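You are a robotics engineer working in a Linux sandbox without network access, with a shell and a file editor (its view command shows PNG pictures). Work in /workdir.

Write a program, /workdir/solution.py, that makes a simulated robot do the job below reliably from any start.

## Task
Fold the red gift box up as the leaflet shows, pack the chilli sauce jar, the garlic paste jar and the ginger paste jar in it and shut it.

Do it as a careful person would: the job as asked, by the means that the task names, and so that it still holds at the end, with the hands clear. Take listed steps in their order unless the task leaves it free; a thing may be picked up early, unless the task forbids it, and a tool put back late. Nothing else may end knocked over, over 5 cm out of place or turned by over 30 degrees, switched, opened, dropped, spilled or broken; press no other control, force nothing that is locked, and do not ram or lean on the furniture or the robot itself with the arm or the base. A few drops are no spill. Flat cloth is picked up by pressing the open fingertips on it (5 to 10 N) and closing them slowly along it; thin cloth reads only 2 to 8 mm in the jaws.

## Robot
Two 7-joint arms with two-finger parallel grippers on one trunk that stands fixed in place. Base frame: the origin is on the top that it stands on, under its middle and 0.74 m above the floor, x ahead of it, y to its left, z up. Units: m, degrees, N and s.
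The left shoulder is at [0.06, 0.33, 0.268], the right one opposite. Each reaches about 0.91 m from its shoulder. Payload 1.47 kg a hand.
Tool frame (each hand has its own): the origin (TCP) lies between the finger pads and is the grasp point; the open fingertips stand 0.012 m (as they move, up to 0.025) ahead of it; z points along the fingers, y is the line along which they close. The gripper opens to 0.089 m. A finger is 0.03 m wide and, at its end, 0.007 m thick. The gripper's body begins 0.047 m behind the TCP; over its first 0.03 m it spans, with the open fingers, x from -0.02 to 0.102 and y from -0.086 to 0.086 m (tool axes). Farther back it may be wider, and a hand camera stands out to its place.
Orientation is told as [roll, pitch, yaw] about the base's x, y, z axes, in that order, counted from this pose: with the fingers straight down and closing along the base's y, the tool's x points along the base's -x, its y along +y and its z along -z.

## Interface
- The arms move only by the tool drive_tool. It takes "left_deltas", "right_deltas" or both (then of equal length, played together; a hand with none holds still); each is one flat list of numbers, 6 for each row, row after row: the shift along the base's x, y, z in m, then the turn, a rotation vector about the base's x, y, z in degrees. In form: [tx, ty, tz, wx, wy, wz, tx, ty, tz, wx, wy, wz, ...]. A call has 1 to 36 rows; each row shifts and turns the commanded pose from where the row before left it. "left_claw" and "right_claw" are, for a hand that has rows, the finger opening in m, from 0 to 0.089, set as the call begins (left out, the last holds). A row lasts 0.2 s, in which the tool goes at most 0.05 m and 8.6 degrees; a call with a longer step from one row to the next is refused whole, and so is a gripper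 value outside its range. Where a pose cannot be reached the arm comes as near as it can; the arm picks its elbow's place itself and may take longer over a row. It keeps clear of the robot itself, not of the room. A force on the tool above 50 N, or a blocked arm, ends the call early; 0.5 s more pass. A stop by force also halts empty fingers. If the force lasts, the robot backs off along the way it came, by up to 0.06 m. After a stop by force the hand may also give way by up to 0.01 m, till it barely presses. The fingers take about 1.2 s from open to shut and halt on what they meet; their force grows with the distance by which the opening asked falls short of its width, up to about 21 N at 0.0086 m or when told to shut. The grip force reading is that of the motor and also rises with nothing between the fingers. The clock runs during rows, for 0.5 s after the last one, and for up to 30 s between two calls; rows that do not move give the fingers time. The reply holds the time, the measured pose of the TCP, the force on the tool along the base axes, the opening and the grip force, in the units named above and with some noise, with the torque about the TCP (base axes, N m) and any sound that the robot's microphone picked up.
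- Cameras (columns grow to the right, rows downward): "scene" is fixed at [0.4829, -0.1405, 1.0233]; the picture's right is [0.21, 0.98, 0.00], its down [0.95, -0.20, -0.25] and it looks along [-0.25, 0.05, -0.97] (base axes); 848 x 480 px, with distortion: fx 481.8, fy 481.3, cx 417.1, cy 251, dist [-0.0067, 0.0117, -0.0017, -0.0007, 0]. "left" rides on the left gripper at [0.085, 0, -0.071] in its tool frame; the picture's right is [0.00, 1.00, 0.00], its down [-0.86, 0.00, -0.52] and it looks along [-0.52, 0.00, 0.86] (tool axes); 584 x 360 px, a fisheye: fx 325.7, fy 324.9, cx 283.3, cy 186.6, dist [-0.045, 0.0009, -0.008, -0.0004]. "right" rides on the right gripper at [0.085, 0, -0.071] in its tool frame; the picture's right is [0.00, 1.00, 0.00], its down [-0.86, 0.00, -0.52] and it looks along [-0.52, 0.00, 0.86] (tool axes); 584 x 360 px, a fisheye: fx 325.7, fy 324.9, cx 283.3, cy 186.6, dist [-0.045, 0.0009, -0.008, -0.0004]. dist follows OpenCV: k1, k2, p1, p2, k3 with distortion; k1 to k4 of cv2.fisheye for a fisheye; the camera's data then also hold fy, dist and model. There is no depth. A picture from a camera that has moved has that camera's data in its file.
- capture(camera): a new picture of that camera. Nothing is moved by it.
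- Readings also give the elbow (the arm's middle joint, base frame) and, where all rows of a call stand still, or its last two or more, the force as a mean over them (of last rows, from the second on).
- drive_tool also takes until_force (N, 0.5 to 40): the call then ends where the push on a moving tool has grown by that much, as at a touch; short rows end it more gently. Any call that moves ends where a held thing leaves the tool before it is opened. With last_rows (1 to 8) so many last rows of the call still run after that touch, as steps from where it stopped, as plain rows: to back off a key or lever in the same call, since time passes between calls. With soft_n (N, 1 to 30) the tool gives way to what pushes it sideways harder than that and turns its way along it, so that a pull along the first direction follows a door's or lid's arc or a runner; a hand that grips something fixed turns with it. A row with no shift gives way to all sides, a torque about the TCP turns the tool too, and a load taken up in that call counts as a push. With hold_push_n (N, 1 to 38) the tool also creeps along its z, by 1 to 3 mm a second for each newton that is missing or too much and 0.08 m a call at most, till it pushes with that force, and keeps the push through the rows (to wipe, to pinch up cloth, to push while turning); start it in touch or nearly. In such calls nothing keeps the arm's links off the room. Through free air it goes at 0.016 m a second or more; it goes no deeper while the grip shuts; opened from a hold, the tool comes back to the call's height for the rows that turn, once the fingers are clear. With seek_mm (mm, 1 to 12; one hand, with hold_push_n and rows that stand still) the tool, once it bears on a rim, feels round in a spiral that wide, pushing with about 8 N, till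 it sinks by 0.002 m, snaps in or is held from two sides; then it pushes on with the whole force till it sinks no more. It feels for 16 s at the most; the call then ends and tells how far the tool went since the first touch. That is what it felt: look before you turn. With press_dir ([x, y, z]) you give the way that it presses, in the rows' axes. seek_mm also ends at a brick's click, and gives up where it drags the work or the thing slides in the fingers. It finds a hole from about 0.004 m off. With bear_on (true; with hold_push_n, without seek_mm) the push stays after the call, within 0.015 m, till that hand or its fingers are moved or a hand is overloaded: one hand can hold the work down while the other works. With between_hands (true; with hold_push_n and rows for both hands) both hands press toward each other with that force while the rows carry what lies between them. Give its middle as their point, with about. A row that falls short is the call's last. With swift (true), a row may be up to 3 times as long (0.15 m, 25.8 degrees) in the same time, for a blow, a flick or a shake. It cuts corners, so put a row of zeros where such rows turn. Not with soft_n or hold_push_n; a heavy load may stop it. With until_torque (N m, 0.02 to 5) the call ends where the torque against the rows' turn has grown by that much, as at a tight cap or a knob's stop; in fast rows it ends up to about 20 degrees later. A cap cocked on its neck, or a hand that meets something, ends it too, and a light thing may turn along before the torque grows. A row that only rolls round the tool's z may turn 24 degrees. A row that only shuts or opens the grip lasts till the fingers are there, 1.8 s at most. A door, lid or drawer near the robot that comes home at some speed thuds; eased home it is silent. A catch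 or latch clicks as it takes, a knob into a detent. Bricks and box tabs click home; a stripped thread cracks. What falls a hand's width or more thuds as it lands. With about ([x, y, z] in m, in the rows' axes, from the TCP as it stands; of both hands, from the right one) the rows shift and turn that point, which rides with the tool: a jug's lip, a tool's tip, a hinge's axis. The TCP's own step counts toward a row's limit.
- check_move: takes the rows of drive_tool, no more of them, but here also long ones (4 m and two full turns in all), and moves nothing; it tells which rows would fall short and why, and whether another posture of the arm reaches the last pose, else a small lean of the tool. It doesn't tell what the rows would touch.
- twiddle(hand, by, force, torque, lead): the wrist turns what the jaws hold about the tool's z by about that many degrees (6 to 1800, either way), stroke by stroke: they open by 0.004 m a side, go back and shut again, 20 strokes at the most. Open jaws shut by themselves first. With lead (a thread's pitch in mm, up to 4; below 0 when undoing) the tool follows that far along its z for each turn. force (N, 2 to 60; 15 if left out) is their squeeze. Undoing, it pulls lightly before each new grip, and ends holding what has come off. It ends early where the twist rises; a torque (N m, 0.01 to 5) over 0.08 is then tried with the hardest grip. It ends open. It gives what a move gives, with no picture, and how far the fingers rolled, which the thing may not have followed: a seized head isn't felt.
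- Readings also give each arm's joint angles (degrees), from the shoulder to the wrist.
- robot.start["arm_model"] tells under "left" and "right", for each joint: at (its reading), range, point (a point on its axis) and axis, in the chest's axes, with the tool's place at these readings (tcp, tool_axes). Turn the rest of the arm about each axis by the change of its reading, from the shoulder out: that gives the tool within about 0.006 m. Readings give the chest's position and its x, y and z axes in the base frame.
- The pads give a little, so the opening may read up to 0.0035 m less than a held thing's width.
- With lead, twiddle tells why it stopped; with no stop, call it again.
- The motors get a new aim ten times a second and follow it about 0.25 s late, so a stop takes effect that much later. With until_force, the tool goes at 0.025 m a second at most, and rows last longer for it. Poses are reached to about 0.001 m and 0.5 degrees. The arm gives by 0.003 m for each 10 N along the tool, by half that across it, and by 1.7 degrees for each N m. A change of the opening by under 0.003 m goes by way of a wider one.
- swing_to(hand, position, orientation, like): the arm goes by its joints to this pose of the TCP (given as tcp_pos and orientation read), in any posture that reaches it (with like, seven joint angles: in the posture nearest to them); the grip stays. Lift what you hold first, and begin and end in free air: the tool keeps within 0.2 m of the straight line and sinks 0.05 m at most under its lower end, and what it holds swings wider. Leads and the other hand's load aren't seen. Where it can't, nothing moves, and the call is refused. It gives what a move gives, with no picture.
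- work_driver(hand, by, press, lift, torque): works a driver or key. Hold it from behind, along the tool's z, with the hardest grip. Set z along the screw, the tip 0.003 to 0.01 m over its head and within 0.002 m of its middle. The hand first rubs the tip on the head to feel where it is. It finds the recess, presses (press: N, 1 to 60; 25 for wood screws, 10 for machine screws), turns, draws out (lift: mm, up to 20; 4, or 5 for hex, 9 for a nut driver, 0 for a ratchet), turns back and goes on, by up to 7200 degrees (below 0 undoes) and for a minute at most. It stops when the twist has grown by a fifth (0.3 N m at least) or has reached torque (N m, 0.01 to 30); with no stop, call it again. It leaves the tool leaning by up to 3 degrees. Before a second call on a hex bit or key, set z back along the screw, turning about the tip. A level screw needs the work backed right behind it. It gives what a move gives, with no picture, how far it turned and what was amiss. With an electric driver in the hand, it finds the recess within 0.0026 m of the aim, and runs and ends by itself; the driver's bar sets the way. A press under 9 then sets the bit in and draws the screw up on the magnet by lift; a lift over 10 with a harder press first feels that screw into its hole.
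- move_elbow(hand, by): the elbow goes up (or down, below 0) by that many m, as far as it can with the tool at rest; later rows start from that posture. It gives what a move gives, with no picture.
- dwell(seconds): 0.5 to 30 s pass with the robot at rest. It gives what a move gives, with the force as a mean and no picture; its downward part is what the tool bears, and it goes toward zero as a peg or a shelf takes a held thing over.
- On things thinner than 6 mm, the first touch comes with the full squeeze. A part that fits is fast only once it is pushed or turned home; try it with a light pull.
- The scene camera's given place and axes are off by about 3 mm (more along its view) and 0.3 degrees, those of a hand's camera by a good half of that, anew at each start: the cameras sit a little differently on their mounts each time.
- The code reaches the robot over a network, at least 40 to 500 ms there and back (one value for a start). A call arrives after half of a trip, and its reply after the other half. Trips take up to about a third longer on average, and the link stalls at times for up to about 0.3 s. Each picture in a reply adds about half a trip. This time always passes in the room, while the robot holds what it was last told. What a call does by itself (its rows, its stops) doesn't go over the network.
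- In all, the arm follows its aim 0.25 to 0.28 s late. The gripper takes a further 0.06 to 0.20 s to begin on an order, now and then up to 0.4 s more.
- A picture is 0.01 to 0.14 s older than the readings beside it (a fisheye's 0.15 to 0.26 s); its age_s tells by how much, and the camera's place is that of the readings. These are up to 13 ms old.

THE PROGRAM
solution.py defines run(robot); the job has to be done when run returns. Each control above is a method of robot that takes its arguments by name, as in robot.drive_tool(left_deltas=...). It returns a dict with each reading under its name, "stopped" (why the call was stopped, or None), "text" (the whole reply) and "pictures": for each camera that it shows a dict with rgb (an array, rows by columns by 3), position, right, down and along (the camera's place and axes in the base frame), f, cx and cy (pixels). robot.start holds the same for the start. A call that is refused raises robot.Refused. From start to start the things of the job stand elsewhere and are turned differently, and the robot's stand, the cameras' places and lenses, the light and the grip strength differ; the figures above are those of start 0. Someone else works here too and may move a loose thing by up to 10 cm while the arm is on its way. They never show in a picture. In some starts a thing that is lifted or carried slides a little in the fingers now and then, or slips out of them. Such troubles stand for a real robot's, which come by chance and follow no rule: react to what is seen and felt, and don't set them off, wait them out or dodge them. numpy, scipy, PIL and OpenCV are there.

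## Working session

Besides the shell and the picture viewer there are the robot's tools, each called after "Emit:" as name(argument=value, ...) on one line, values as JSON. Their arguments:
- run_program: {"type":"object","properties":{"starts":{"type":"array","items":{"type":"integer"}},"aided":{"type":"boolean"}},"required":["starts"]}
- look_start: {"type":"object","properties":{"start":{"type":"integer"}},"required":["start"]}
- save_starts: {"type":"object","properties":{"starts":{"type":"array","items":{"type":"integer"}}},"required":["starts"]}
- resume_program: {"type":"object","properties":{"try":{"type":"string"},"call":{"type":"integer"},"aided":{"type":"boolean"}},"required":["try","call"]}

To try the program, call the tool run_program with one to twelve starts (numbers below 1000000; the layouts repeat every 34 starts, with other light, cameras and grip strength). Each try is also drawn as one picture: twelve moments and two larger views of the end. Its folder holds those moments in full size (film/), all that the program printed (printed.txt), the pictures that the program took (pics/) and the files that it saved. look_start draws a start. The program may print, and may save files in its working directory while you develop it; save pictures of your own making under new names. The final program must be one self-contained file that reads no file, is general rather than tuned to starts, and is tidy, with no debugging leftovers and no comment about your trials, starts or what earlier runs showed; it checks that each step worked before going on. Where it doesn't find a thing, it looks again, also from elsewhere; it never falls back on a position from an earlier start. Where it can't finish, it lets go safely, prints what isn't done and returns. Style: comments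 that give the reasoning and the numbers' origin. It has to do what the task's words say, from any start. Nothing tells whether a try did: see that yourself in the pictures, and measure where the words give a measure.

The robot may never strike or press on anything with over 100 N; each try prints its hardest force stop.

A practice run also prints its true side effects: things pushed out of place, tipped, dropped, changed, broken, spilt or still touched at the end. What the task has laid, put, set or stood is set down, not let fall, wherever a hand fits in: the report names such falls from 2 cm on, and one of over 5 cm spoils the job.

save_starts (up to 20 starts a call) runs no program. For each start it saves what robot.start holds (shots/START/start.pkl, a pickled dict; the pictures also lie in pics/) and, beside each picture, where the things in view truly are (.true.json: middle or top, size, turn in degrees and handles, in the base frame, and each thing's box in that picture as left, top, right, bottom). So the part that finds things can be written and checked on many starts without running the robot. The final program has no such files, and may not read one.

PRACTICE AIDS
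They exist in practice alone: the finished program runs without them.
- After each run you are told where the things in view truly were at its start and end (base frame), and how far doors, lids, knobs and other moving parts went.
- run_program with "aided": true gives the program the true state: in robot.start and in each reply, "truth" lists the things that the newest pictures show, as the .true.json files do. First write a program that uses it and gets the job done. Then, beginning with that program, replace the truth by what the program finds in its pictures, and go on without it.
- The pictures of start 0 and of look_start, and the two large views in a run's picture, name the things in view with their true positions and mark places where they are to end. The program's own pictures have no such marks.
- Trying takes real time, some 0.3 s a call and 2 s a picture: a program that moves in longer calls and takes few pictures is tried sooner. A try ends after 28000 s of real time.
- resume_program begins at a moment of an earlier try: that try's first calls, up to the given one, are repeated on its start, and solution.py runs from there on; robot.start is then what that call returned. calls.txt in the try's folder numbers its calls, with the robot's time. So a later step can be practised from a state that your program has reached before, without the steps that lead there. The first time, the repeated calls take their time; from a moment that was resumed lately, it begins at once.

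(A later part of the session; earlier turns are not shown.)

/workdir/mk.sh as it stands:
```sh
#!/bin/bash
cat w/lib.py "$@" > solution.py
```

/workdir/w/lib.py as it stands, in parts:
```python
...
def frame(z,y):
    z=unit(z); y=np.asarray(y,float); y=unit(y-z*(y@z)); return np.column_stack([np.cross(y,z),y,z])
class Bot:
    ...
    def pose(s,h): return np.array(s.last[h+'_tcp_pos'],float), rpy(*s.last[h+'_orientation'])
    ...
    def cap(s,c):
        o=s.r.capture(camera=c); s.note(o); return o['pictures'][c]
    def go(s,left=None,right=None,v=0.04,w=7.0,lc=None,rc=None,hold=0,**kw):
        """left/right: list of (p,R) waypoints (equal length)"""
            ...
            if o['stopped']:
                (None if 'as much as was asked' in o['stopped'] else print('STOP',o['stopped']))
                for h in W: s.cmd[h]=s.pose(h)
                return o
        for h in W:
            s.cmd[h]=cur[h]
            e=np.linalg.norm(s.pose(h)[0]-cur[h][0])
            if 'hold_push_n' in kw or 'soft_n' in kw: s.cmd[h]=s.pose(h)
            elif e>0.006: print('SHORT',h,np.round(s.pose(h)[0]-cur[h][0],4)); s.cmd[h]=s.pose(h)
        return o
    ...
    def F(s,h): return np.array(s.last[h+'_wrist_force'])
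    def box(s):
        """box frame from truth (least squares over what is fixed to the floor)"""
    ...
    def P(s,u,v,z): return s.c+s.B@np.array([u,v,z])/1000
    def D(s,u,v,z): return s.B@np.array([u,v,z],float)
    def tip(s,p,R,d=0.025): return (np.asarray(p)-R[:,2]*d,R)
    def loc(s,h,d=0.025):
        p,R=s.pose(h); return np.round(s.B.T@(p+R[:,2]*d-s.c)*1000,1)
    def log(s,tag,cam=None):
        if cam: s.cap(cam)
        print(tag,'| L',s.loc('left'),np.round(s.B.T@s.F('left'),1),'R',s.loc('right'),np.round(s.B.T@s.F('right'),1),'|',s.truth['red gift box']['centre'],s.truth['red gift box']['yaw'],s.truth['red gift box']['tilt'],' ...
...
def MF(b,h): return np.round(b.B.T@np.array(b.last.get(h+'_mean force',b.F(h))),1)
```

Emit:
resume_program(try="016_start4", call=9, aided=true)

```text
start 4: the program ran to its end; ended at 80 s after 33 calls; force stops 0; side effects: gift is still touched; picture: runs/017_start4/film.png
truly, at the start (base frame, m): red gift box middle [0.264, -0.021, 0.002], turned 99.0 degrees; chilli sauce jar middle [0.22, 0.286, 0.02], turned 22.0 degrees; red gift box inside top [0.26, -0.021, 0.003], turned 99.0 degrees; garlic paste jar middle [0.348, 0.202, 0.02], turned -31.0 degrees; ginger paste jar middle [0.108, -0.225, 0.02], turned 117.0 degrees; red gift box left front ear middle [0.368, -0.126, 0.002], turned to -0.0 degrees (shut 90.0, open 0.0); red gift box left wall top middle [0.289, -0.186, 0.002], turned to 0.0 degrees (shut 90.0, open 0.0); red gift box left outer wall middle [0.283, -0.15, 0.002], turned to -0.0 degrees (shut 90.0, open 0.0); red gift box left inner wall middle [0.294, -0.22, 0.002], turned to 0.0 degrees (shut 90.0, open 0.0); red gift box front wall middle [0.351,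 -0.007, 0.002], turned to 0.0 degrees (shut 90.0, open 0.0); red gift box right front ear middle [0.332, 0.111, 0.002], turned to -0.0 degrees (shut 90.0, open 0.0); red gift box left back ear middle [0.195, -0.152, 0.002], turned to 0.0 degrees (shut 90.0, open 0.0); red gift box right inner wall middle [0.233, 0.179, 0.002], turned to 0.0 degrees (shut 90.0, open 0.0); red gift box right wall top middle [0.239, 0.144, 0.002], turned to 0.0 degrees (shut 90.0, open 0.0); red gift box right outer wall middle [0.244, 0.109, 0.002], turned to -0.0 degrees (shut 90.0, open 0.0); red gift box back wall middle [0.176, -0.034, 0.002], turned to -0.0 degrees (shut 90.0, open 0.0)
truly, at the end (base frame, m): red gift box middle [0.264, -0.024, 0.002], turned 99.0 degrees; chilli sauce jar middle [0.22, 0.286, 0.02], turned 22.0 degrees; red gift box inside top [0.26, -0.024, 0.003], turned 99.0 degrees; garlic paste jar middle [0.348, 0.202, 0.02], turned -31.0 degrees; ginger paste jar middle [0.108, -0.225, 0.02], turned 117.0 degrees; red gift box back wall middle [0.176, -0.037, 0.002], turned to 0.1 degrees (shut 90.0, open 0.0); red gift box front wall middle [0.352, -0.011, 0.002], turned to 0.1 degrees (shut 90.0, open 0.0); red gift box left back ear middle [0.195, -0.156, 0.002], turned to 0.1 degrees (shut 90.0, open 0.0); red gift box left outer wall middle [0.283, -0.153, 0.002], turned to 0.1 degrees (shut 90.0, open 0.0); red gift box left front ear middle [0.368, -0.13, 0.002], turned to 0.0 degrees (shut 90.0, open 0.0); red gift box left wall top middle [0.289, -0.189, 0.002], turned to -0.0 degrees (shut 90.0, open 0.0); red gift box lid middle [0.089, -0.05, 0.002], turned to -0.1 degrees (shut 90.0, open 0.0); red gift box right back ear middle [0.159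, 0.082, 0.002], turned to 0.0 degrees (shut 90.0, open 0.0); red gift box left lid wing middle [0.106, -0.16, 0.002], turned to -0.0 degrees (shut 90.0, open 0.0); red gift box right outer wall middle [0.244, 0.106, 0.002], turned to 0.2 degrees (shut 90.0, open 0.0); red gift box right front ear middle [0.333, 0.108, 0.002], turned to -0.0 degrees (shut 90.0, open 0.0)
truly, parts that move: red gift box left front ear turns from 90 (shut) to 0 (open) degrees: -0 at the start, -0 to -0 on the way, 0 at the end; red gift box left wall top turns from 90 (shut) to 0 (open) degrees: 0 at the start, 0 to 0 on the way, -0 at the end; red gift box left outer wall turns from 90 (shut) to 0 (open) degrees: -0 at the start, -0 to 0.1 on the way, 0.1 at the end; red gift box left inner wall turns from 90 (shut) to 0 (open) degrees: 0 at the start, 0 to 0 on the way, -0 at the end; red gift box front wall turns from 90 (shut) to 0 (open) degrees: 0 at the start, 0 to 2.1 on the way, 0.1 at the end; red gift box right front ear turns from 90 (shut) to 0 (open) degrees: -0 at the start, -0 to -0 on the way, -0 at the end; red gift box left back ear turns from 90 (shut) to 0 (open) degrees: 0 at the start, 0 to 0.1 on the way, 0.1 at the end; red gift box right inner wall turns from 90 (shut) to 0 (open) degrees: 0 at the start, 0 to 0 on the way, 0 at the end
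(array([ 0.264 , -0.0212,  0.    ]), np.float64(98.8099284476904))
closed y z 1 [ -34.9 -131.6    1.3] [0.2 0.  0.2]
closed y z 0 [ -35.1 -131.8    0.2] [ 0.4 -0.1  0.1]
closed y z -1 [ -35.  -131.4   -0.7] [0.1 0.5 0.3]
closed y z -2 [ -34.9 -131.5   -0.7] [-0.5  0.3  2.4]
closed y -2 [-35.   -1.   -0.5] [0.3 0.5 0.1]
closed y -1 [-34.7   0.1  -0.3] [-0.5 -0.7 -0.1]
closed y 0 [-34.9   0.3   0.1] [ 0.8 -1.9 -0.2]
closed y 1 [-35.1   0.9   0.2] [ 0.4 -3.3 -0.4]
closed y 2 [-35.3   1.    0.1] [ 0.8 -4.3  0.1]
closed y 3 [-35.4   1.3   0.4] [ 0.6 -6.3 -0. ]
closed y 4 [-35.5   1.3   0.6] [ 0.6 -6.7 -0.5]
closed y 5 [-35.5   1.3   1.2] [ 0.4 -8.1 -0.1]
closed x z 1 [ -35.5 -140.6    0.9] [ 0.   0.1 -0.2]
closed x z 0 [ -35.3 -140.5    0.3] [ 0.2  0.1 -0.1]
closed x z -1 [ -35.1 -140.9   -0.7] [0.1 0.2 0.3]
closed x z -2 [ -35.1 -140.9   -0.7] [-0.3  0.9  2.6]
closed x -2 [-35.4  -0.4  -0.6] [ 0.2  0.2 -0. ]
closed x -1 [-35.    1.   -0.5] [ 0.1  0.1 -0.1]
closed x 0 [-35.6   1.5  -0.4] [ 0.1 -0.3  0. ]
closed x 1 [-35.7   1.5  -0.1] [-0.4 -2.7 -0. ]
closed x 2 [-35.7   1.8   0.8] [ 0.2 -3.8 -0.2]
closed x 3 [-35.8   1.8   0.8] [-0.9 -4.6 -0. ]
closed x 4 [-35.7   1.8   1.1] [-0.3 -5.8  0.1]
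closed x 5 [-35.7   1.8   1.8] [-0.3 -7.6 -0.8]
```

```bash
cd /workdir
cat > w/e8.py <<'E'
def run(robot):
    b=Bot(robot); b.cap('scene'); print(b.box())
    U=-35; d=0.0243; off=6.5
    R=frame([0,0,-1],b.D(0,-1,0))
    b.go(right=b.tip(b.P(U,-121.5-off-3,25),R,d),rc=0.0)
    b.go(right=b.tip(b.P(U,-121.5-off-3,3),R,d),hold=2)
    zc=0
    for k in (-1,2,4,6,6):
        b.go(right=b.tip(b.P(U,-121.5-off+k,zc),R,d),hold=3); l=b.loc('right',d); print(k,zc,l+[0,121.5+off,0],MF(b,'right'))
        zc-=l[2]+0.2
    def at(t,pre):
        t=np.radians(t); L=65
        return b.tip(b.P(U,-56.5-off-L*np.cos(t)+pre,zc+L*np.sin(t)),R,d)
    for T in ((2,5),(10,15),(20,25,30),(35,40,45),(50,55,60)):
        b.go(right=[at(t,np.interp(t,[15,50],[6,2])) for t in T],hold=2); print(b.loc('right',d),MF(b,'right')); b.log(str(T),'scene')
E
./mk.sh w/e8.py
```

```text
(no output)
```

Emit:
resume_program(try="016_start4", call=9, aided=true)

```text
start 4: the program ran to its end; ended at 41 s after 18 calls; force stops 0; side effects: gift is still touched; picture: runs/018_start4/film.png
truly, at the start (base frame, m): red gift box middle [0.264, -0.021, 0.002], turned 99.0 degrees; chilli sauce jar middle [0.22, 0.286, 0.02], turned 22.0 degrees; red gift box inside top [0.26, -0.021, 0.003], turned 99.0 degrees; garlic paste jar middle [0.348, 0.202, 0.02], turned -31.0 degrees; ginger paste jar middle [0.108, -0.225, 0.02], turned 117.0 degrees; red gift box left front ear middle [0.368, -0.126, 0.002], turned to -0.0 degrees (shut 90.0, open 0.0); red gift box left wall top middle [0.289, -0.186, 0.002], turned to 0.0 degrees (shut 90.0, open 0.0); red gift box left outer wall middle [0.283, -0.15, 0.002], turned to -0.0 degrees (shut 90.0, open 0.0); red gift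 box left inner wall middle [0.294, -0.22, 0.002], turned to 0.0 degrees (shut 90.0, open 0.0); red gift box front wall middle [0.351, -0.007, 0.002], turned to 0.0 degrees (shut 90.0, open 0.0); red gift box right front ear middle [0.332, 0.111, 0.002], turned to -0.0 degrees (shut 90.0, open 0.0); red gift box left back ear middle [0.195, -0.152, 0.002], turned to 0.0 degrees (shut 90.0, open 0.0); red gift box right inner wall middle [0.233, 0.179, 0.002], turned to 0.0 degrees (shut 90.0, open 0.0); red gift box right wall top middle [0.239, 0.144, 0.002], turned to 0.0 degrees (shut 90.0, open 0.0); red gift box right outer wall middle [0.244, 0.109, 0.002], turned to -0.0 degrees (shut 90.0, open 0.0); red gift box back wall middle [0.176, -0.034, 0.002], turned to -0.0 degrees (shut 90.0, open 0.0)
truly, at the end (base frame, m): red gift box middle [0.264, -0.023, 0.002], turned 99.0 degrees; chilli sauce jar middle [0.22, 0.286, 0.02], turned 22.0 degrees; red gift box inside top [0.26, -0.023, 0.003], turned 99.0 degrees; garlic paste jar middle [0.348, 0.202, 0.02], turned -31.0 degrees; ginger paste jar middle [0.108, -0.225, 0.02], turned 117.0 degrees; red gift box back wall middle [0.175, -0.036, 0.002], turned to 0.0 degrees (shut 90.0, open 0.0); red gift box front wall middle [0.351, -0.01, 0.003], turned to 3.0 degrees (shut 90.0, open 0.0); red gift box left back ear middle [0.195, -0.154, 0.002], turned to 0.0 degrees (shut 90.0, open 0.0); red gift box left outer wall middle [0.283, -0.152, 0.002], turned to 0.0 degrees (shut 90.0, open 0.0); red gift box left front ear middle [0.368, -0.128, 0.003], turned to 0.0 degrees (shut 90.0, open 0.0); red gift box left wall top middle [0.288, -0.188, 0.002], turned to -0.0 degrees (shut 90.0, open 0.0);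 red gift box lid middle [0.089, -0.049, 0.002], turned to -0.0 degrees (shut 90.0, open 0.0); red gift box right back ear middle [0.159, 0.083, 0.002], turned to 0.0 degrees (shut 90.0, open 0.0); red gift box left lid wing middle [0.105, -0.159, 0.002], turned to 0.0 degrees (shut 90.0, open 0.0); red gift box right outer wall middle [0.244, 0.107, 0.002], turned to 0.0 degrees (shut 90.0, open 0.0); red gift box right front ear middle [0.332, 0.109, 0.003], turned to -0.0 degrees (shut 90.0, open 0.0)
truly, parts that move: red gift box left front ear turns from 90 (shut) to 0 (open) degrees: -0 at the start, -0 to -0 on the way, 0 at the end; red gift box left wall top turns from 90 (shut) to 0 (open) degrees: 0 at the start, 0 to 0 on the way, -0 at the end; red gift box left outer wall turns from 90 (shut) to 0 (open) degrees: -0 at the start, -0 to -0 on the way, 0 at the end; red gift box left inner wall turns from 90 (shut) to 0 (open) degrees: 0 at the start, 0 to 0 on the way, -0 at the end; red gift box front wall turns from 90 (shut) to 0 (open) degrees: 0 at the start, 0 to 13.3 on the way, 3 at the end; red gift box right front ear turns from 90 (shut) to 0 (open) degrees: -0 at the start, -0 to -0 on the way, -0 at the end; red gift box left back ear turns from 90 (shut) to 0 (open) degrees: 0 at the start, 0 to 0 on the way, 0 at the end; red gift box right inner wall turns from 90 (shut) to 0 (open) degrees: 0 at the start, 0 to 0 on the way, 0 at the end
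(array([ 0.264 , -0.0212,  0.    ]), np.float64(98.8099284476904))
-1 0 [-34.3   0.    0.1] [-0.   0.2  0.5]
2 -0.30000000000000004 [-35.    0.6   1.3] [ 1.1 -3.9 -0. ]
4 -1.8 [-34.8   1.    0.2] [-0.3 -6.4  0.4]
6 -2.2 [-35.    1.3   0.5] [ 0.1 -8.4 -0.1]
6 -2.9000000000000004 [-35.1   1.4   0.3] [ 0.  -8.9  0.5]
[ -35.5 -126.3    4.2] [ 0.3 -8.4 -0.6]
(2, 5) | L [-35.2  30.5   4. ] [ 7.8  2.2 28.5] R [ -35.5 -126.3    3.5] [ 0.8 -8.4 -0.7] | [0.264, -0.022, 0.002] 99.0 0 FW=4
[ -35.8 -124.2   15.2] [-1.  -9.5 -1.5]
(10, 15) | L [-35.5  30.8   4. ] [ 7.8  1.4 28.7] R [ -35.8 -124.2   14.5] [-0.9 -9.8 -1.2] | [0.264, -0.022, 0.002] 99.0 0 FW=13
[ -35.3 -113.7   29.4] [-0.3  0.1 -0.2]
(20, 25, 30) | L [-35.4  30.8   3.9] [ 7.3  1.5 27.6] R [ -35.3 -113.7   28.7] [-0.7  0.5 -0.3] | [0.264, -0.023, 0.002] 99.0 0 FW=3
[ -34.6 -104.9   42.9] [ 0.2 -0.   0.3]
(35, 40, 45) | L [-35.4  30.7   3.9] [ 7.5  2.9 28.6] R [ -34.6 -104.9   42.2] [ 0.6 -0.2 -0.2] | [0.264, -0.023, 0.002] 99.0 0 FW=3
[-35.3 -92.4  53.1] [-0.3 -0.   0. ]
(50, 55, 60) | L [-35.5  30.8   3.9] [ 9.   1.4 30.5] R [-35.3 -92.4  52.4] [ 0.6  1.  -0.8] | [0.264, -0.023, 0.002] 99.0 0 FW=3
```

```bash
cd /workdir; cat > w/e8.py <<'E'
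def run(robot):
    b=Bot(robot); b.cap('scene'); print(b.box())
    U=-35; d=0.0243; off=6.5
    R=frame([0,0,-1],b.D(0,-1,0))
    b.go(right=b.tip(b.P(U,-121.5-off-3,25),R,d),rc=0.0)
    b.go(right=b.tip(b.P(U,-121.5-off-3,3),R,d),hold=2)
    zc=0
    for k in (-1,2,4,6,6):
        b.go(right=b.tip(b.P(U,-121.5-off+k,zc),R,d),hold=3); l=b.loc('right',d); print(k,zc,l+[0,121.5+off,0],MF(b,'right'))
        zc-=l[2]+0.5
    def at(t,pre):
        t=np.radians(t); L=65
        return b.tip(b.P(U,-56.5-off-L*np.cos(t)+pre,zc+L*np.sin(t)),R,d)
    for T in np.arange(2,42,2.):
        b.go(right=[at(T,np.interp(T,[15,50],[6,2]))]); l=b.loc('right',d); F=MF(b,'right')
        b.cap('scene'); t=np.radians(b.truth['front wall']['now'])
        q=np.array([-(l[1]+off+56.5),l[2]-1.5]); print(T,b.truth['front wall']['now'],F,'edge in card',np.round([q@[np.cos(t),np.sin(t)]-65,q@[-np.sin(t),np.cos(t)]+1.5],1),b.last['right_orientation'])
        if abs(F[1])<1.5: break
E
./mk.sh w/e8.py
```

```text
(no output)
```

Emit:
resume_program(try="016_start4", call=9, aided=true)

```text
start 4: the program ran to its end; ended at 51 s after 34 calls; force stops 0; side effects: gift is still touched; picture: runs/019_start4/film.png
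truly, at the start (base frame, m): red gift box middle [0.264, -0.021, 0.002], turned 99.0 degrees; chilli sauce jar middle [0.22, 0.286, 0.02], turned 22.0 degrees; red gift box inside top [0.26, -0.021, 0.003], turned 99.0 degrees; garlic paste jar middle [0.348, 0.202, 0.02], turned -31.0 degrees; ginger paste jar middle [0.108, -0.225, 0.02], turned 117.0 degrees; red gift box left front ear middle [0.368, -0.126, 0.002], turned to -0.0 degrees (shut 90.0, open 0.0); red gift box left wall top middle [0.289, -0.186, 0.002], turned to 0.0 degrees (shut 90.0, open 0.0); red gift box left outer wall middle [0.283, -0.15, 0.002], turned to -0.0 degrees (shut 90.0, open 0.0); red gift box left inner wall middle [0.294, -0.22, 0.002], turned to 0.0 degrees (shut 90.0, open 0.0); red gift box front wall middle [0.351, -0.007, 0.002], turned to 0.0 degrees (shut 90.0, open 0.0); red gift box right front ear middle [0.332, 0.111, 0.002], turned to -0.0 degrees (shut 90.0, open 0.0); red gift box left back ear middle [0.195, -0.152, 0.002], turned to 0.0 degrees (shut 90.0, open 0.0); red gift box right inner wall middle [0.233, 0.179, 0.002], turned to 0.0 degrees (shut 90.0, open 0.0); red gift box right wall top middle [0.239, 0.144, 0.002], turned to 0.0 degrees (shut 90.0, open 0.0); red gift box right outer wall middle [0.244, 0.109, 0.002], turned to -0.0 degrees (shut 90.0, open 0.0); red gift box back wall middle [0.176, -0.034, 0.002], turned to -0.0 degrees (shut 90.0, open 0.0)
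truly, at the end (base frame, m): red gift box middle [0.263, -0.023, 0.002], turned 99.0 degrees; red gift box inside top [0.259, -0.024, 0.003], turned 99.0 degrees; garlic paste jar middle [0.348, 0.202, 0.02], turned -31.0 degrees; ginger paste jar middle [0.108, -0.225, 0.02], turned 117.0 degrees; red gift box front wall middle [0.351, -0.01, 0.004], turned to 5.1 degrees (shut 90.0, open 0.0); red gift box back wall middle [0.175, -0.036, 0.002], turned to 0.0 degrees (shut 90.0, open 0.0); red gift box left front ear middle [0.368, -0.129, 0.004], turned to 0.0 degrees (shut 90.0, open 0.0); red gift box left back ear middle [0.194, -0.155, 0.002], turned to 0.0 degrees (shut 90.0, open 0.0); red gift box left outer wall middle [0.283, -0.153, 0.002], turned to 0.0 degrees (shut 90.0, open 0.0); red gift box left wall top middle [0.288, -0.188, 0.002], turned to -0.0 degrees (shut 90.0, open 0.0); red gift box lid middle [0.089, -0.049, 0.002], turned to -0.0 degrees (shut 90.0, open 0.0); red gift box right front ear middle [0.332, 0.109, 0.004], turned to -0.0 degrees (shut 90.0, open 0.0); red gift box right back ear middle [0.159, 0.083, 0.002], turned to 0.0 degrees (shut 90.0, open 0.0); red gift box left lid wing middle [0.105, -0.159, 0.002], turned to 0.0 degrees (shut 90.0, open 0.0); red gift box right outer wall middle [0.244, 0.107, 0.002], turned to 0.0 degrees (shut 90.0, open 0.0); red gift box left inner wall middle [0.293, -0.223, 0.002], turned to -0.0 degrees (shut 90.0, open 0.0)
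truly, parts that move: red gift box left front ear turns from 90 (shut) to 0 (open) degrees: -0 at the start, -0 to -0 on the way, 0 at the end; red gift box left wall top turns from 90 (shut) to 0 (open) degrees: 0 at the start, 0 to 0 on the way, -0 at the end; red gift box left outer wall turns from 90 (shut) to 0 (open) degrees: -0 at the start, -0 to -0 on the way, 0 at the end; red gift box left inner wall turns from 90 (shut) to 0 (open) degrees: 0 at the start, 0 to 0 on the way, -0 at the end; red gift box front wall turns from 90 (shut) to 0 (open) degrees: 0 at the start, 0 to 20.8 on the way, 5.1 at the end; red gift box right front ear turns from 90 (shut) to 0 (open) degrees: -0 at the start, -0 to -0 on the way, -0 at the end; red gift box left back ear turns from 90 (shut) to 0 (open) degrees: 0 at the start, 0 to 0 on the way, 0 at the end; red gift box right inner wall turns from 90 (shut) to 0 (open) degrees: 0 at the start, 0 to 0 on the way, 0 at the end
(array([ 0.264 , -0.0212,  0.    ]), np.float64(98.8099284476904))
-1 0 [-34.3   0.    0.1] [-0.   0.2  0.5]
2 -0.6 [-34.9   0.6   0.5] [ 1.  -3.7  0.4]
4 -1.6 [-35.    0.9   0.5] [-0.6 -6.9  0.1]
6 -2.6 [-35.    1.3   0.4] [ 0.  -8.3  0.8]
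6 -3.5 [-35.1   1.3   0.4] [ 0.1 -8.2  1.2]
2.0 0.3 [ 0.1 -8.5 -0.7] edge in card [-1.5  0.4] [0.6, 0.1, -81.5]
4.0 2.2 [-0.4 -8.2 -1.3] edge in card [-1.7  0.3] [0.6, 0.1, -81.5]
6.0 3.6 [-2.5 -8.6 -1.7] edge in card [-1.7  0.3] [0.5, 0.1, -81.5]
8.0 6.2 [-0.9 -9.9 -1.7] edge in card [-1.9  0.3] [0.6, 0.1, -81.5]
10.0 8.2 [-2.  -8.7 -1.2] edge in card [-2.   0.3] [0.6, 0.1, -81.5]
12.0 9.9 [-0.2 -9.7 -0.7] edge in card [-2.1  0.5] [0.6, 0.1, -81.5]
14.0 11.4 [-0.8 -8.9 -0.7] edge in card [-2.6  0.5] [0.6, 0.1, -81.5]
16.0 13.2 [-0.5 -8.8 -1.3] edge in card [-2.4  0.7] [0.7, 0.1, -81.5]
18.0 15.5 [-1.3 -9.2 -2.1] edge in card [-2.8  0.6] [0.6, 0.1, -81.5]
20.0 17.2 [-1.3 -8.6 -1.7] edge in card [-2.8  1. ] [0.6, 0.1, -81.5]
22.0 19.2 [-1.3 -8.5 -0.8] edge in card [-2.9  0.8] [0.6, 0.1, -81.5]
24.0 20.8 [-1.7 -8.3 -0.7] edge in card [-2.8  1. ] [0.5, 0.0, -81.5]
26.0 5.1 [-0.6  0.4  0.6] edge in card [-11.5  19.3] [-0.1, -0.1, -81.2]
```

```bash
cd /workdir; cat > w/e8.py <<'E'
def run(robot):
    b=Bot(robot); b.cap('scene'); print(b.box())
    U=-35; d=0.0243; off=6.5; N=13
    R=frame([0,0,-1],b.D(0,-1,0))
    b.go(right=b.tip(b.P(U,-121.5-off-3,25),R,d),rc=0.0)
    b.go(right=b.tip(b.P(U,-121.5-off-3,3),R,d),hold=2)
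    zc=0; k=-1
    for i in range(12):
        b.go(right=b.tip(b.P(U,-121.5-off+k,zc),R,d),hold=3); l=b.loc('right',d); F=MF(b,'right'); print(k,zc,l+[0,121.5+off,0],F)
        if -F[1]>N-1: break
        dk=min(2.5,(N+F[1])*0.7); k+=dk; zc-=l[2]+0.0+(0.35*dk if F[1]<-1.5 else 0)
    pre=k
    def at(t):
        t=np.radians(t); L=65-pre
        return b.tip(b.P(U,-56.5-off-L*np.cos(t),zc+L*np.sin(t)),R,d)
    for T in np.arange(5,62,5.):
        b.go(right=[at(T)],hold=2); l=b.loc('right',d); F=MF(b,'right')
        b.cap('scene'); t=np.radians(b.truth['front wall']['now'])
        q=np.array([-(l[1]+off+56.5),l[2]-1.5]); n=-F[1]*np.cos(t)+F[2]*np.sin(t)
        print(T,b.truth['front wall']['now'],F,'N',round(n,1),'T',round(-F[1]*np.sin(t)-F[2]*np.cos(t),1),'edge in card',np.round([q@[np.cos(t),np.sin(t)]-65,q@[-np.sin(t),np.cos(t)]+1.5],1),pre)
        if abs(F[1])<1.5: break
        pre+=(N-n)*0.3
E
./mk.sh w/e8.py
```

```text
(no output)
```

Emit:
resume_program(try="016_start4", call=9, aided=true)

```text
start 4: the program ran to its end; ended at 46 s after 22 calls; force stops 1, the hardest at 50 N; side effects: gift is still touched; picture: runs/020_start4/film.png
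truly, at the start (base frame, m): red gift box middle [0.264, -0.021, 0.002], turned 99.0 degrees; chilli sauce jar middle [0.22, 0.286, 0.02], turned 22.0 degrees; red gift box inside top [0.26, -0.021, 0.003], turned 99.0 degrees; garlic paste jar middle [0.348, 0.202, 0.02], turned -31.0 degrees; ginger paste jar middle [0.108, -0.225, 0.02], turned 117.0 degrees; red gift box left front ear middle [0.368, -0.126, 0.002], turned to -0.0 degrees (shut 90.0, open 0.0); red gift box left wall top middle [0.289, -0.186, 0.002], turned to 0.0 degrees (shut 90.0, open 0.0); red gift box left outer wall middle [0.283, -0.15, 0.002], turned to -0.0 degrees (shut 90.0, open 0.0); red gift box left inner wall middle [0.294, -0.22, 0.002], turned to 0.0 degrees (shut 90.0, open 0.0); red gift box front wall middle [0.351, -0.007, 0.002], turned to 0.0 degrees (shut 90.0, open 0.0); red gift box right front ear middle [0.332, 0.111, 0.002], turned to -0.0 degrees (shut 90.0, open 0.0); red gift box left back ear middle [0.195, -0.152, 0.002], turned to 0.0 degrees (shut 90.0, open 0.0); red gift box right inner wall middle [0.233, 0.179, 0.002], turned to 0.0 degrees (shut 90.0, open 0.0); red gift box right wall top middle [0.239, 0.144, 0.002], turned to 0.0 degrees (shut 90.0, open 0.0); red gift box right outer wall middle [0.244, 0.109, 0.002], turned to -0.0 degrees (shut 90.0, open 0.0); red gift box back wall middle [0.176, -0.034, 0.002], turned to -0.0 degrees (shut 90.0, open 0.0)
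truly, at the end (base frame, m): red gift box middle [0.235, -0.029, 0.002], turned 97.0 degrees; red gift box inside top [0.231, -0.029, 0.003], turned 97.0 degrees; garlic paste jar middle [0.348, 0.202, 0.02], turned -31.0 degrees; ginger paste jar middle [0.108, -0.225, 0.02], turned 117.0 degrees; red gift box front wall middle [0.323, -0.018, 0.002], turned to 0.4 degrees (shut 90.0, open 0.0); red gift box back wall middle [0.147, -0.039, 0.002], turned to -0.0 degrees (shut 90.0, open 0.0); red gift box left outer wall middle [0.251, -0.159, 0.002], turned to 0.0 degrees (shut 90.0, open 0.0); red gift box left front ear middle [0.337, -0.137, 0.002], turned to 0.0 degrees (shut 90.0, open 0.0); red gift box left back ear middle [0.163, -0.158, 0.002], turned to 0.0 degrees (shut 90.0, open 0.0); red gift box left wall top middle [0.255, -0.194, 0.002], turned to 0.0 degrees (shut 90.0, open 0.0); red gift box right front ear middle [0.308, 0.101, 0.002], turned to 0.0 degrees (shut 90.0, open 0.0); red gift box right outer wall middle [0.219, 0.101, 0.002], turned to 0.0 degrees (shut 90.0, open 0.0); red gift box left inner wall middle [0.259, -0.229, 0.002], turned to -0.0 degrees (shut 90.0, open 0.0); red gift box lid middle [0.06, -0.05, 0.002], turned to 0.0 degrees (shut 90.0, open 0.0); red gift box left lid wing middle [0.073, -0.16, 0.002], turned to 0.0 degrees (shut 90.0, open 0.0); red gift box right lid wing middle [0.046, 0.06, 0.002], turned to 0.0 degrees (shut 90.0, open 0.0)
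truly, parts that move: red gift box left front ear turns from 90 (shut) to 0 (open) degrees: -0 at the start, -0 to -0 on the way, 0 at the end; red gift box left wall top turns from 90 (shut) to 0 (open) degrees: 0 at the start, 0 to 0 on the way, 0 at the end; red gift box left outer wall turns from 90 (shut) to 0 (open) degrees: -0 at the start, -0 to -0 on the way, 0 at the end; red gift box left inner wall turns from 90 (shut) to 0 (open) degrees: 0 at the start, 0 to 0 on the way, -0 at the end; red gift box front wall turns from 90 (shut) to 0 (open) degrees: 0 at the start, 0 to 0.5 on the way, 0.4 at the end; red gift box right front ear turns from 90 (shut) to 0 (open) degrees: -0 at the start, -0 to -0 on the way, 0 at the end; red gift box left back ear turns from 90 (shut) to 0 (open) degrees: 0 at the start, 0 to 0 on the way, 0 at the end; red gift box right inner wall turns from 90 (shut) to 0 (open) degrees: 0 at the start, 0 to 0 on the way, 0 at the end
(array([ 0.264 , -0.0212,  0.    ]), np.float64(98.8099284476904))
-1 0 [-34.2   0.1   0.1] [0.  0.1 1.1]
1.5 -0.1 [-34.6   0.6   0.7] [ 0.6 -3.3  0.2]
4.0 -1.675 [-34.8   0.8   0.5] [ 0.7 -6.5  0.5]
6.5 -3.05 [-35.1   1.5   0.2] [ 0.6 -9.3  1.1]
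SHORT right [0.0067 0.0008 0.0043]
9.0 -4.125 [-35.2   1.8   0.2] [ -0.8 -11.7   1.6]
STOP stopped in row 2 (left hand): the force on the tool passed its limit at 50 N (the readings are from after the stop); the commanded pose is now the measured one
9.91 -4.6435 [-35.8   2.6   0. ] [-0.2  1.1  2.3]
SHORT right [0.0051 0.0018 0.0046]
12.41 -4.6435 [-33.9   6.8   0. ] [-1.3 -5.1  6.6]
SHORT right [0.0045 0.0022 0.0056]
14.91 -5.5185 [-33.5   9.9   0.1] [-1.9 -9.4 13.2]
SHORT right [0.0057 0.0021 0.0068]
17.41 -6.4935 [-33.6  10.9   0.3] [ -2.  -13.7  22.3]
5.0 -0.0 [ -0.5 -16.   25.2] N 16.0 T -25.2 edge in card [-16.4   0. ] 17.41
10.0 -0.0 [  0.8 -12.9  19.4] N 12.9 T -19.4 edge in card [-19.3   0.1] 16.51
SHORT right [-0.0051 -0.0001 -0.0059]
15.0 0.0 [ 1.3 -9.7 14.3] N 9.7 T -14.3 edge in card [-23.5   0.1] 16.540000000000003
SHORT right [-0.0089 -0.005  -0.0094]
20.0 0.0 [ 0.9 -2.3  1.9] N 2.3 T -1.9 edge in card [-30.6   0.3] 17.53
25.0 0.4 [ 0.2 -0.3  0.1] N 0.3 T -0.1 edge in card [-26.5  10.6] 20.740000000000002
```

```bash
cd /workdir; python3 - <<'E'
s=open('w/lib.py').read()
s=s.replace("elif e>0.006: print('SHORT',h,np.round(s.pose(h)[0]-cur[h][0],4)); s.cmd[h]=s.pose(h)","elif e>0.015: print('SHORT',h,np.round(s.pose(h)[0]-cur[h][0],4),o['text'][:300])")
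open('w/lib.py','w').write(s)
E
cat > w/e8.py <<'E'
def run(robot):
    b=Bot(robot); b.cap('scene'); print(b.box())
    U=-35; d=0.0243; off=14.5; N=7.5
    R=frame([0,0,-1],b.D(-1,0,0))
    b.go(right=b.tip(b.P(U,-121.5-off-3,25),R,d),rc=0.0)
    b.go(right=b.tip(b.P(U,-121.5-off-3,3),R,d),hold=2)
    zc=0; k=-1
    for i in range(12):
        b.go(right=b.tip(b.P(U,-121.5-off+k,zc),R,d),hold=3); l=b.loc('right',d); F=MF(b,'right'); print(k,zc,l+[0,121.5+off,0],F,MF(b,'left'))
        if -F[1]>N-1: break
        dk=min(2.5,(N+F[1])*0.7); k+=dk; zc-=l[2]+0.0+(0.35*dk if F[1]<-1.5 else 0)
    pre=k
    def at(t):
        t=np.radians(t); L=65-pre
        return b.tip(b.P(U,-56.5-off-L*np.cos(t),zc+L*np.sin(t)),R,d)
    for T in np.arange(5,62,4.):
        b.go(right=[at(T)],hold=2); l=b.loc('right',d); F=MF(b,'right'); FL=MF(b,'left')
        b.cap('scene'); b.cap('right'); t=np.radians(b.truth['front wall']['now'])
        q=np.array([-(l[1]+off+56.5),l[2]-1.5]); n=-F[1]*np.cos(t)+F[2]*np.sin(t)
        print(T,b.truth['front wall']['now'],F,'N',round(n,1),'T',round(-F[1]*np.sin(t)-F[2]*np.cos(t),1),'edge in card',np.round([q@[np.cos(t),np.sin(t)]-65,q@[-np.sin(t),np.cos(t)]+1.5],1),pre,FL)
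        if abs(F[1])<1.5: break
        if T>30: N-=0.7
        pre+=(N-n)*0.3
E
./mk.sh w/e8.py
```

```text
(no output)
```

Emit:
resume_program(try="016_start4", call=9, aided=true)

```text
start 4: the program ran to its end; ended at 39 s after 20 calls; force stops 0; side effects: gift is still touched; picture: runs/021_start4/film.png
truly, at the start (base frame, m): red gift box middle [0.264, -0.021, 0.002], turned 99.0 degrees; chilli sauce jar middle [0.22, 0.286, 0.02], turned 22.0 degrees; red gift box inside top [0.26, -0.021, 0.003], turned 99.0 degrees; garlic paste jar middle [0.348, 0.202, 0.02], turned -31.0 degrees; ginger paste jar middle [0.108, -0.225, 0.02], turned 117.0 degrees; red gift box left front ear middle [0.368, -0.126, 0.002], turned to -0.0 degrees (shut 90.0, open 0.0); red gift box left wall top middle [0.289, -0.186, 0.002], turned to 0.0 degrees (shut 90.0, open 0.0); red gift box left outer wall middle [0.283, -0.15, 0.002], turned to -0.0 degrees (shut 90.0, open 0.0); red gift box left inner wall middle [0.294, -0.22, 0.002], turned to 0.0 degrees (shut 90.0, open 0.0); red gift box front wall middle [0.351, -0.007, 0.002], turned to 0.0 degrees (shut 90.0, open 0.0); red gift box right front ear middle [0.332, 0.111, 0.002], turned to -0.0 degrees (shut 90.0, open 0.0); red gift box left back ear middle [0.195, -0.152, 0.002], turned to 0.0 degrees (shut 90.0, open 0.0); red gift box right inner wall middle [0.233, 0.179, 0.002], turned to 0.0 degrees (shut 90.0, open 0.0); red gift box right wall top middle [0.239, 0.144, 0.002], turned to 0.0 degrees (shut 90.0, open 0.0); red gift box right outer wall middle [0.244, 0.109, 0.002], turned to -0.0 degrees (shut 90.0, open 0.0); red gift box back wall middle [0.176, -0.034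, 0.002], turned to -0.0 degrees (shut 90.0, open 0.0)
truly, at the end (base frame, m): red gift box middle [0.264, -0.022, 0.002], turned 99.0 degrees; chilli sauce jar middle [0.22, 0.286, 0.02], turned 22.0 degrees; red gift box inside top [0.26, -0.023, 0.003], turned 99.0 degrees; garlic paste jar middle [0.348, 0.202, 0.02], turned -31.0 degrees; ginger paste jar middle [0.108, -0.225, 0.02], turned 117.0 degrees; red gift box front wall middle [0.351, -0.009, 0.002], turned to 0.1 degrees (shut 90.0, open 0.0); red gift box back wall middle [0.176, -0.036, 0.002], turned to 0.0 degrees (shut 90.0, open 0.0); red gift box left front ear middle [0.368, -0.128, 0.002], turned to 0.0 degrees (shut 90.0, open 0.0); red gift box left back ear middle [0.195, -0.154, 0.002], turned to 0.0 degrees (shut 90.0, open 0.0); red gift box left outer wall middle [0.283, -0.152, 0.002], turned to 0.0 degrees (shut 90.0, open 0.0); red gift box left wall top middle [0.289, -0.187, 0.002], turned to -0.0 degrees (shut 90.0, open 0.0); red gift box lid middle [0.089, -0.049, 0.002], turned to -0.0 degrees (shut 90.0, open 0.0); red gift box right back ear middle [0.159, 0.083, 0.002], turned to 0.0 degrees (shut 90.0, open 0.0); red gift box right front ear middle [0.332, 0.109, 0.002], turned to -0.0 degrees (shut 90.0, open 0.0); red gift box left lid wing middle [0.106, -0.159, 0.002], turned to 0.0 degrees (shut 90.0, open 0.0); red gift box right outer wall middle [0.244, 0.107, 0.002], turned to 0.0 degrees (shut 90.0, open 0.0)
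truly, parts that move: red gift box left front ear turns from 90 (shut) to 0 (open) degrees: -0 at the start, -0 to -0 on the way, 0 at the end; red gift box left wall top turns from 90 (shut) to 0 (open) degrees: 0 at the start, 0 to 0 on the way, -0 at the end; red gift box left outer wall turns from 90 (shut) to 0 (open) degrees: -0 at the start, -0 to -0 on the way, 0 at the end; red gift box left inner wall turns from 90 (shut) to 0 (open) degrees: 0 at the start, 0 to 0 on the way, -0 at the end; red gift box front wall turns from 90 (shut) to 0 (open) degrees: 0 at the start, 0 to 14.3 on the way, 0.1 at the end; red gift box right front ear turns from 90 (shut) to 0 (open) degrees: -0 at the start, -0 to -0 on the way, -0 at the end; red gift box left back ear turns from 90 (shut) to 0 (open) degrees: 0 at the start, 0 to 0 on the way, 0 at the end; red gift box right inner wall turns from 90 (shut) to 0 (open) degrees: 0 at the start, 0 to 0 on the way, 0 at the end
(array([ 0.264 , -0.0212,  0.    ]), np.float64(98.8099284476904))
-1 0 [-35.1  -0.3   0.2] [-0.8 -2.   0.5] [ 9.4  1.3 28.9]
1.5 -1.075 [-35.1  -0.2   0.3] [-0.5 -6.6  0.2] [ 9.5  1.  28.7]
5.0 3.8 [-0.8 -6.9 -0.5] N 6.9 T 1.0 edge in card [0.1 0.3] 1.5 [ 9.1  0.8 28.7]
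9.0 7.6 [-0.4 -6.7 -2. ] N 6.4 T 2.9 edge in card [-0.3  0.1] 1.6944920456954564 [ 8.8  0.9 28.5]
13.0 11.6 [-0.3 -7.  -2. ] N 6.5 T 3.4 edge in card [-0.3  0.7] 2.031502643944131 [ 8.5  1.3 28.3]
17.0 14.2 [-0.6 -7.6 -1.5] N 7.0 T 3.3 edge in card [-0.5  2.1] 2.345041372473087 [ 8.2  1.6 28. ]
21.0 0.1 [ 0.4  0.2 -0.1] N -0.2 T 0.1 edge in card [-7.9 20.6] 2.495094298357632 [ 8.2  1.4 28.4]
```

```bash
cd /workdir; cat > w/e8.py <<'E'
def run(robot):
    b=Bot(robot); b.cap('scene'); print(b.box())
    U=-35; N=7; W=0.05
    R=frame(b.D(0,np.tan(np.radians(6)),-1),b.D(0,-1,0))
    E=np.array([0,W/2,0.0215])
    def pose(v,z): return (b.P(U,v,z)-R@E,R)
    def loc():
        p,R=b.pose('right'); return np.round(b.B.T@(p+R@E-b.c)*1000,1)
    b.go(right=pose(-126,25),rc=W,hold=3)
    for z in (6,4,3,2,1,0,-1,-2,-3):
        b.go(right=pose(-126,z),hold=4); print(z,loc(),MF(b,'right'),b.last['right_width'])
        if MF(b,'right')[2]>1.5: break
    z0=loc()[2]
    zc=z0+0.3; k=-2
    for i in range(12):
        b.go(right=pose(-121.5+k,zc),hold=3); l=loc(); F=MF(b,'right'); print(k,zc,l+[0,121.5,0],F,MF(b,'left'),b.last['right_width'])
        if -F[1]>N-1: break
        dk=min(2.0,(N+F[1])*0.6); k+=dk; zc-=l[2]-z0+(0.35*dk if F[1]<-1.5 else 0)
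    pre=k
    def at(t):
        t=np.radians(t); L=65-pre
        return pose(-56.5-L*np.cos(t),zc+L*np.sin(t))
    for T in np.arange(5,42,3.):
        b.go(right=[at(T)],hold=2); l=loc(); F=MF(b,'right'); FL=MF(b,'left')
        b.cap('scene'); t=np.radians(b.truth['front wall']['now'])
        q=np.array([-(l[1]+56.5),l[2]-z0-1.5]); n=-F[1]*np.cos(t)+F[2]*np.sin(t)
        print(T,b.truth['front wall']['now'],F,'N',round(n,1),'T',round(-F[1]*np.sin(t)-F[2]*np.cos(t),1),'edge in card',np.round([q@[np.cos(t),np.sin(t)]-65,q@[-np.sin(t),np.cos(t)]+1.5],1),pre,FL)
        if abs(F[1])<1.0: break
        if T>18: N-=0.7
        pre+=(N-n)*0.3
E
./mk.sh w/e8.py
```

```text
(no output)
```

Emit:
resume_program(try="016_start4", call=9, aided=true)

```text
start 4: the program ran to its end; ended at 54 s after 28 calls; force stops 0; side effects: gift is still touched; picture: runs/022_start4/film.png
truly, at the start (base frame, m): red gift box middle [0.264, -0.021, 0.002], turned 99.0 degrees; chilli sauce jar middle [0.22, 0.286, 0.02], turned 22.0 degrees; red gift box inside top [0.26, -0.021, 0.003], turned 99.0 degrees; garlic paste jar middle [0.348, 0.202, 0.02], turned -31.0 degrees; ginger paste jar middle [0.108, -0.225, 0.02], turned 117.0 degrees; red gift box left front ear middle [0.368, -0.126, 0.002], turned to -0.0 degrees (shut 90.0, open 0.0); red gift box left wall top middle [0.289, -0.186, 0.002], turned to 0.0 degrees (shut 90.0, open 0.0); red gift box left outer wall middle [0.283, -0.15, 0.002], turned to -0.0 degrees (shut 90.0, open 0.0); red gift box left inner wall middle [0.294, -0.22, 0.002], turned to 0.0 degrees (shut 90.0, open 0.0); red gift box front wall middle [0.351, -0.007, 0.002], turned to 0.0 degrees (shut 90.0, open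 0.0); red gift box right front ear middle [0.332, 0.111, 0.002], turned to -0.0 degrees (shut 90.0, open 0.0); red gift box left back ear middle [0.195, -0.152, 0.002], turned to 0.0 degrees (shut 90.0, open 0.0); red gift box right inner wall middle [0.233, 0.179, 0.002], turned to 0.0 degrees (shut 90.0, open 0.0); red gift box right wall top middle [0.239, 0.144, 0.002], turned to 0.0 degrees (shut 90.0, open 0.0); red gift box right outer wall middle [0.244, 0.109, 0.002], turned to -0.0 degrees (shut 90.0, open 0.0); red gift box back wall middle [0.176, -0.034, 0.002], turned to -0.0 degrees (shut 90.0, open 0.0)
truly, at the end (base frame, m): red gift box middle [0.264, -0.023, 0.002], turned 99.0 degrees; red gift box inside top [0.26, -0.023, 0.003], turned 99.0 degrees; garlic paste jar middle [0.348, 0.202, 0.02], turned -31.0 degrees; ginger paste jar middle [0.108, -0.225, 0.02], turned 117.0 degrees; red gift box front wall middle [0.351, -0.009, 0.004], turned to 4.4 degrees (shut 90.0, open 0.0); red gift box back wall middle [0.175, -0.036, 0.002], turned to 0.0 degrees (shut 90.0, open 0.0); red gift box left front ear middle [0.368, -0.128, 0.004], turned to 0.0 degrees (shut 90.0, open 0.0); red gift box left back ear middle [0.195, -0.155, 0.002], turned to 0.0 degrees (shut 90.0, open 0.0); red gift box left outer wall middle [0.283, -0.152, 0.002], turned to 0.0 degrees (shut 90.0, open 0.0); red gift box left wall top middle [0.289, -0.188, 0.002], turned to -0.0 degrees (shut 90.0, open 0.0); red gift box lid middle [0.089, -0.049, 0.002], turned to -0.0 degrees (shut 90.0, open 0.0); red gift box right front ear middle [0.332, 0.109, 0.004], turned to -0.0 degrees (shut 90.0, open 0.0); red gift box right back ear middle [0.159, 0.083, 0.002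], turned to 0.0 degrees (shut 90.0, open 0.0); red gift box left lid wing middle [0.106, -0.159, 0.002], turned to 0.0 degrees (shut 90.0, open 0.0); red gift box right outer wall middle [0.244, 0.107, 0.002], turned to 0.0 degrees (shut 90.0, open 0.0); red gift box left inner wall middle [0.294, -0.223, 0.002], turned to -0.0 degrees (shut 90.0, open 0.0)
truly, parts that move: red gift box left front ear turns from 90 (shut) to 0 (open) degrees: -0 at the start, -0 to -0 on the way, 0 at the end; red gift box left wall top turns from 90 (shut) to 0 (open) degrees: 0 at the start, 0 to 0 on the way, -0 at the end; red gift box left outer wall turns from 90 (shut) to 0 (open) degrees: -0 at the start, -0 to -0 on the way, 0 at the end; red gift box left inner wall turns from 90 (shut) to 0 (open) degrees: 0 at the start, 0 to 0 on the way, -0 at the end; red gift box front wall turns from 90 (shut) to 0 (open) degrees: 0 at the start, 0 to 20.2 on the way, 4.4 at the end; red gift box right front ear turns from 90 (shut) to 0 (open) degrees: -0 at the start, -0 to -0 on the way, -0 at the end; red gift box left back ear turns from 90 (shut) to 0 (open) degrees: 0 at the start, 0 to 0 on the way, 0 at the end; red gift box right inner wall turns from 90 (shut) to 0 (open) degrees: 0 at the start, 0 to 0 on the way, 0 at the end
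(array([ 0.264 , -0.0212,  0.    ]), np.float64(98.8099284476904))
6 [ -34.7 -124.4    6. ] [ 0.1  0.1 -0.3] 0.0499
4 [ -34.6 -124.5    4.2] [ 0.2 -0.2  0.1] 0.0499
3 [ -34.8 -124.5    3. ] [ 0.  -0.5 -0.2] 0.0499
2 [ -34.8 -124.5    2.2] [-0.2 -0.2 -0.1] 0.0499
1 [ -34.7 -124.6    1.9] [-0.   0.4  2.1] 0.0499
-2 2.1999999999999997 [-35.1  -0.7   2.9] [ 0.2 -0.3  0.8] [ 8.8  0.7 28.6] 0.0499
0.0 1.1999999999999997 [-35.2   0.7   1.9] [ 0.1 -1.9 -0.6] [ 8.7  1.1 28.7] 0.0501
2.0 0.4999999999999998 [-35.3   1.    1.8] [ 0.3 -4.7  0.2] [ 8.6  0.9 28.4] 0.0503
3.38 0.11699999999999972 [-35.2   1.2   1.9] [-1.  -5.7  1.2] [ 8.4  0.8 28.1] 0.0514
4.16 -0.15600000000000025 [-35.3   1.2   1.9] [-1.9 -6.9  1.4] [ 8.6  1.1 28.5] 0.0514
5.0 4.1 [-1.9 -8.1 -0.3] N 8.1 T 0.9 edge in card [-1.7  0.3] 4.16 [ 8.5  0.9 28. ]
8.0 6.6 [-1.7 -7.6 -1.1] N 7.4 T 2.0 edge in card [-1.6  0.1] 3.8426536674677485 [ 8.2  1.1 27.9]
11.0 9.1 [ 0.  -6.8 -1. ] N 6.6 T 2.1 edge in card [-2.1 -0.1] 3.7156930215614907 [ 8.2  1.4 28.2]
14.0 12.1 [-1.  -8.3 -1.4] N 7.8 T 3.1 edge in card [-2.2  0.4] 3.8488162759659765 [ 8.4  1.9 30.4]
17.0 14.7 [-1.1 -7.9 -1.9] N 7.2 T 3.8 edge in card [-2.5  0.4] 3.602175812856652 [ 8.7  1.8 29.6]
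20.0 17.3 [-1.4 -7.8 -1.6] N 7.0 T 3.8 edge in card [-2.5  0.6] 3.554393267191163 [ 8.3  1.7 29.9]
23.0 20.2 [-0.6 -7.8 -1.7] N 6.7 T 4.3 edge in card [-2.6  1.7] 3.352992935911954 [ 8.2  1.9 29.7]
26.0 4.4 [-0.1 -0.1  0.2] N 0.1 T -0.2 edge in card [-9.2 20.6] 3.013021344143846 [ 8.2  1.7 30.2]
```

```bash
cd /workdir
cat >> w/lib.py <<'E'
def press(b,h,Ft,n=5,tol=2.0,c=0.0003):
    """Ft: wanted force on the tool, box axes"""
    for i in range(n):
        e=np.array(Ft)-MF(b,h)
        if np.linalg.norm(e)<tol: break
        p,R=b.cmd[h]; b.go(**{h:(p-b.B@e*c,R)},hold=2)
    return i,MF(b,h)
E
cat > w/e8.py <<'E'
def run(robot):
    b=Bot(robot); b.cap('scene'); print(b.box())
    U=-35; d=0.0243; off=14.5; N=12
    Rl=frame(b.D(-0.15,-0.15,-1),b.D(0,1,0))
    b.go(left=b.tip(b.P(U,30,1),Rl),v=0.004,hold=2); print(MF(b,'left'))
    print(press(b,'left',[0,0,15],n=2)); print(press(b,'left',[0,5,30]),b.loc('left'),(b.cmd['left'][0]-b.pose('left')[0])*1000)
    R=frame([0,0,-1],b.D(-1,0,0))
    b.go(right=b.tip(b.P(U,-121.5-off-3,45),R,d),rc=0.0)
    b.go(right=b.tip(b.P(U,-121.5-off-3,3),R,d),hold=2)
    zc=0; k=-1
    for i in range(12):
        b.go(right=b.tip(b.P(U,-121.5-off+k,zc),R,d),hold=2); l=b.loc('right',d); F=MF(b,'right'); print(k,zc,l+[0,121.5+off,0],F,MF(b,'left'))
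        if -F[1]>N-1: break
        dk=min(2.5,(N+F[1])*0.6); k+=dk; zc-=l[2]+0.0+(0.3*dk if F[1]<-1.5 else 0)
    pre=k
    def at(t):
        t=np.radians(t); L=65-pre
        return b.tip(b.P(U,-56.5-off-L*np.cos(t),zc+L*np.sin(t)),R,d)
    for T in np.arange(8,66,8.):
        b.go(right=[at(T-4),at(T)],hold=2); l=b.loc('right',d); F=MF(b,'right'); FL=MF(b,'left')
        b.cap('scene'); t=np.radians(b.truth['front wall']['now'])
        q=np.array([-(l[1]+off+56.5),l[2]-1.5]); n=-F[1]*np.cos(t)+F[2]*np.sin(t)
        print(T,b.truth['front wall']['now'],F,'N',round(n,1),'T',round(-F[1]*np.sin(t)-F[2]*np.cos(t),1),'edge in card',np.round([q@[np.cos(t),np.sin(t)]-65,q@[-np.sin(t),np.cos(t)]+1.5],1),pre,FL)
        if abs(F[1])<1.5: break
        pre+=(N-n)*0.3
E
./mk.sh w/e8.py
```

```text
(no output)
```

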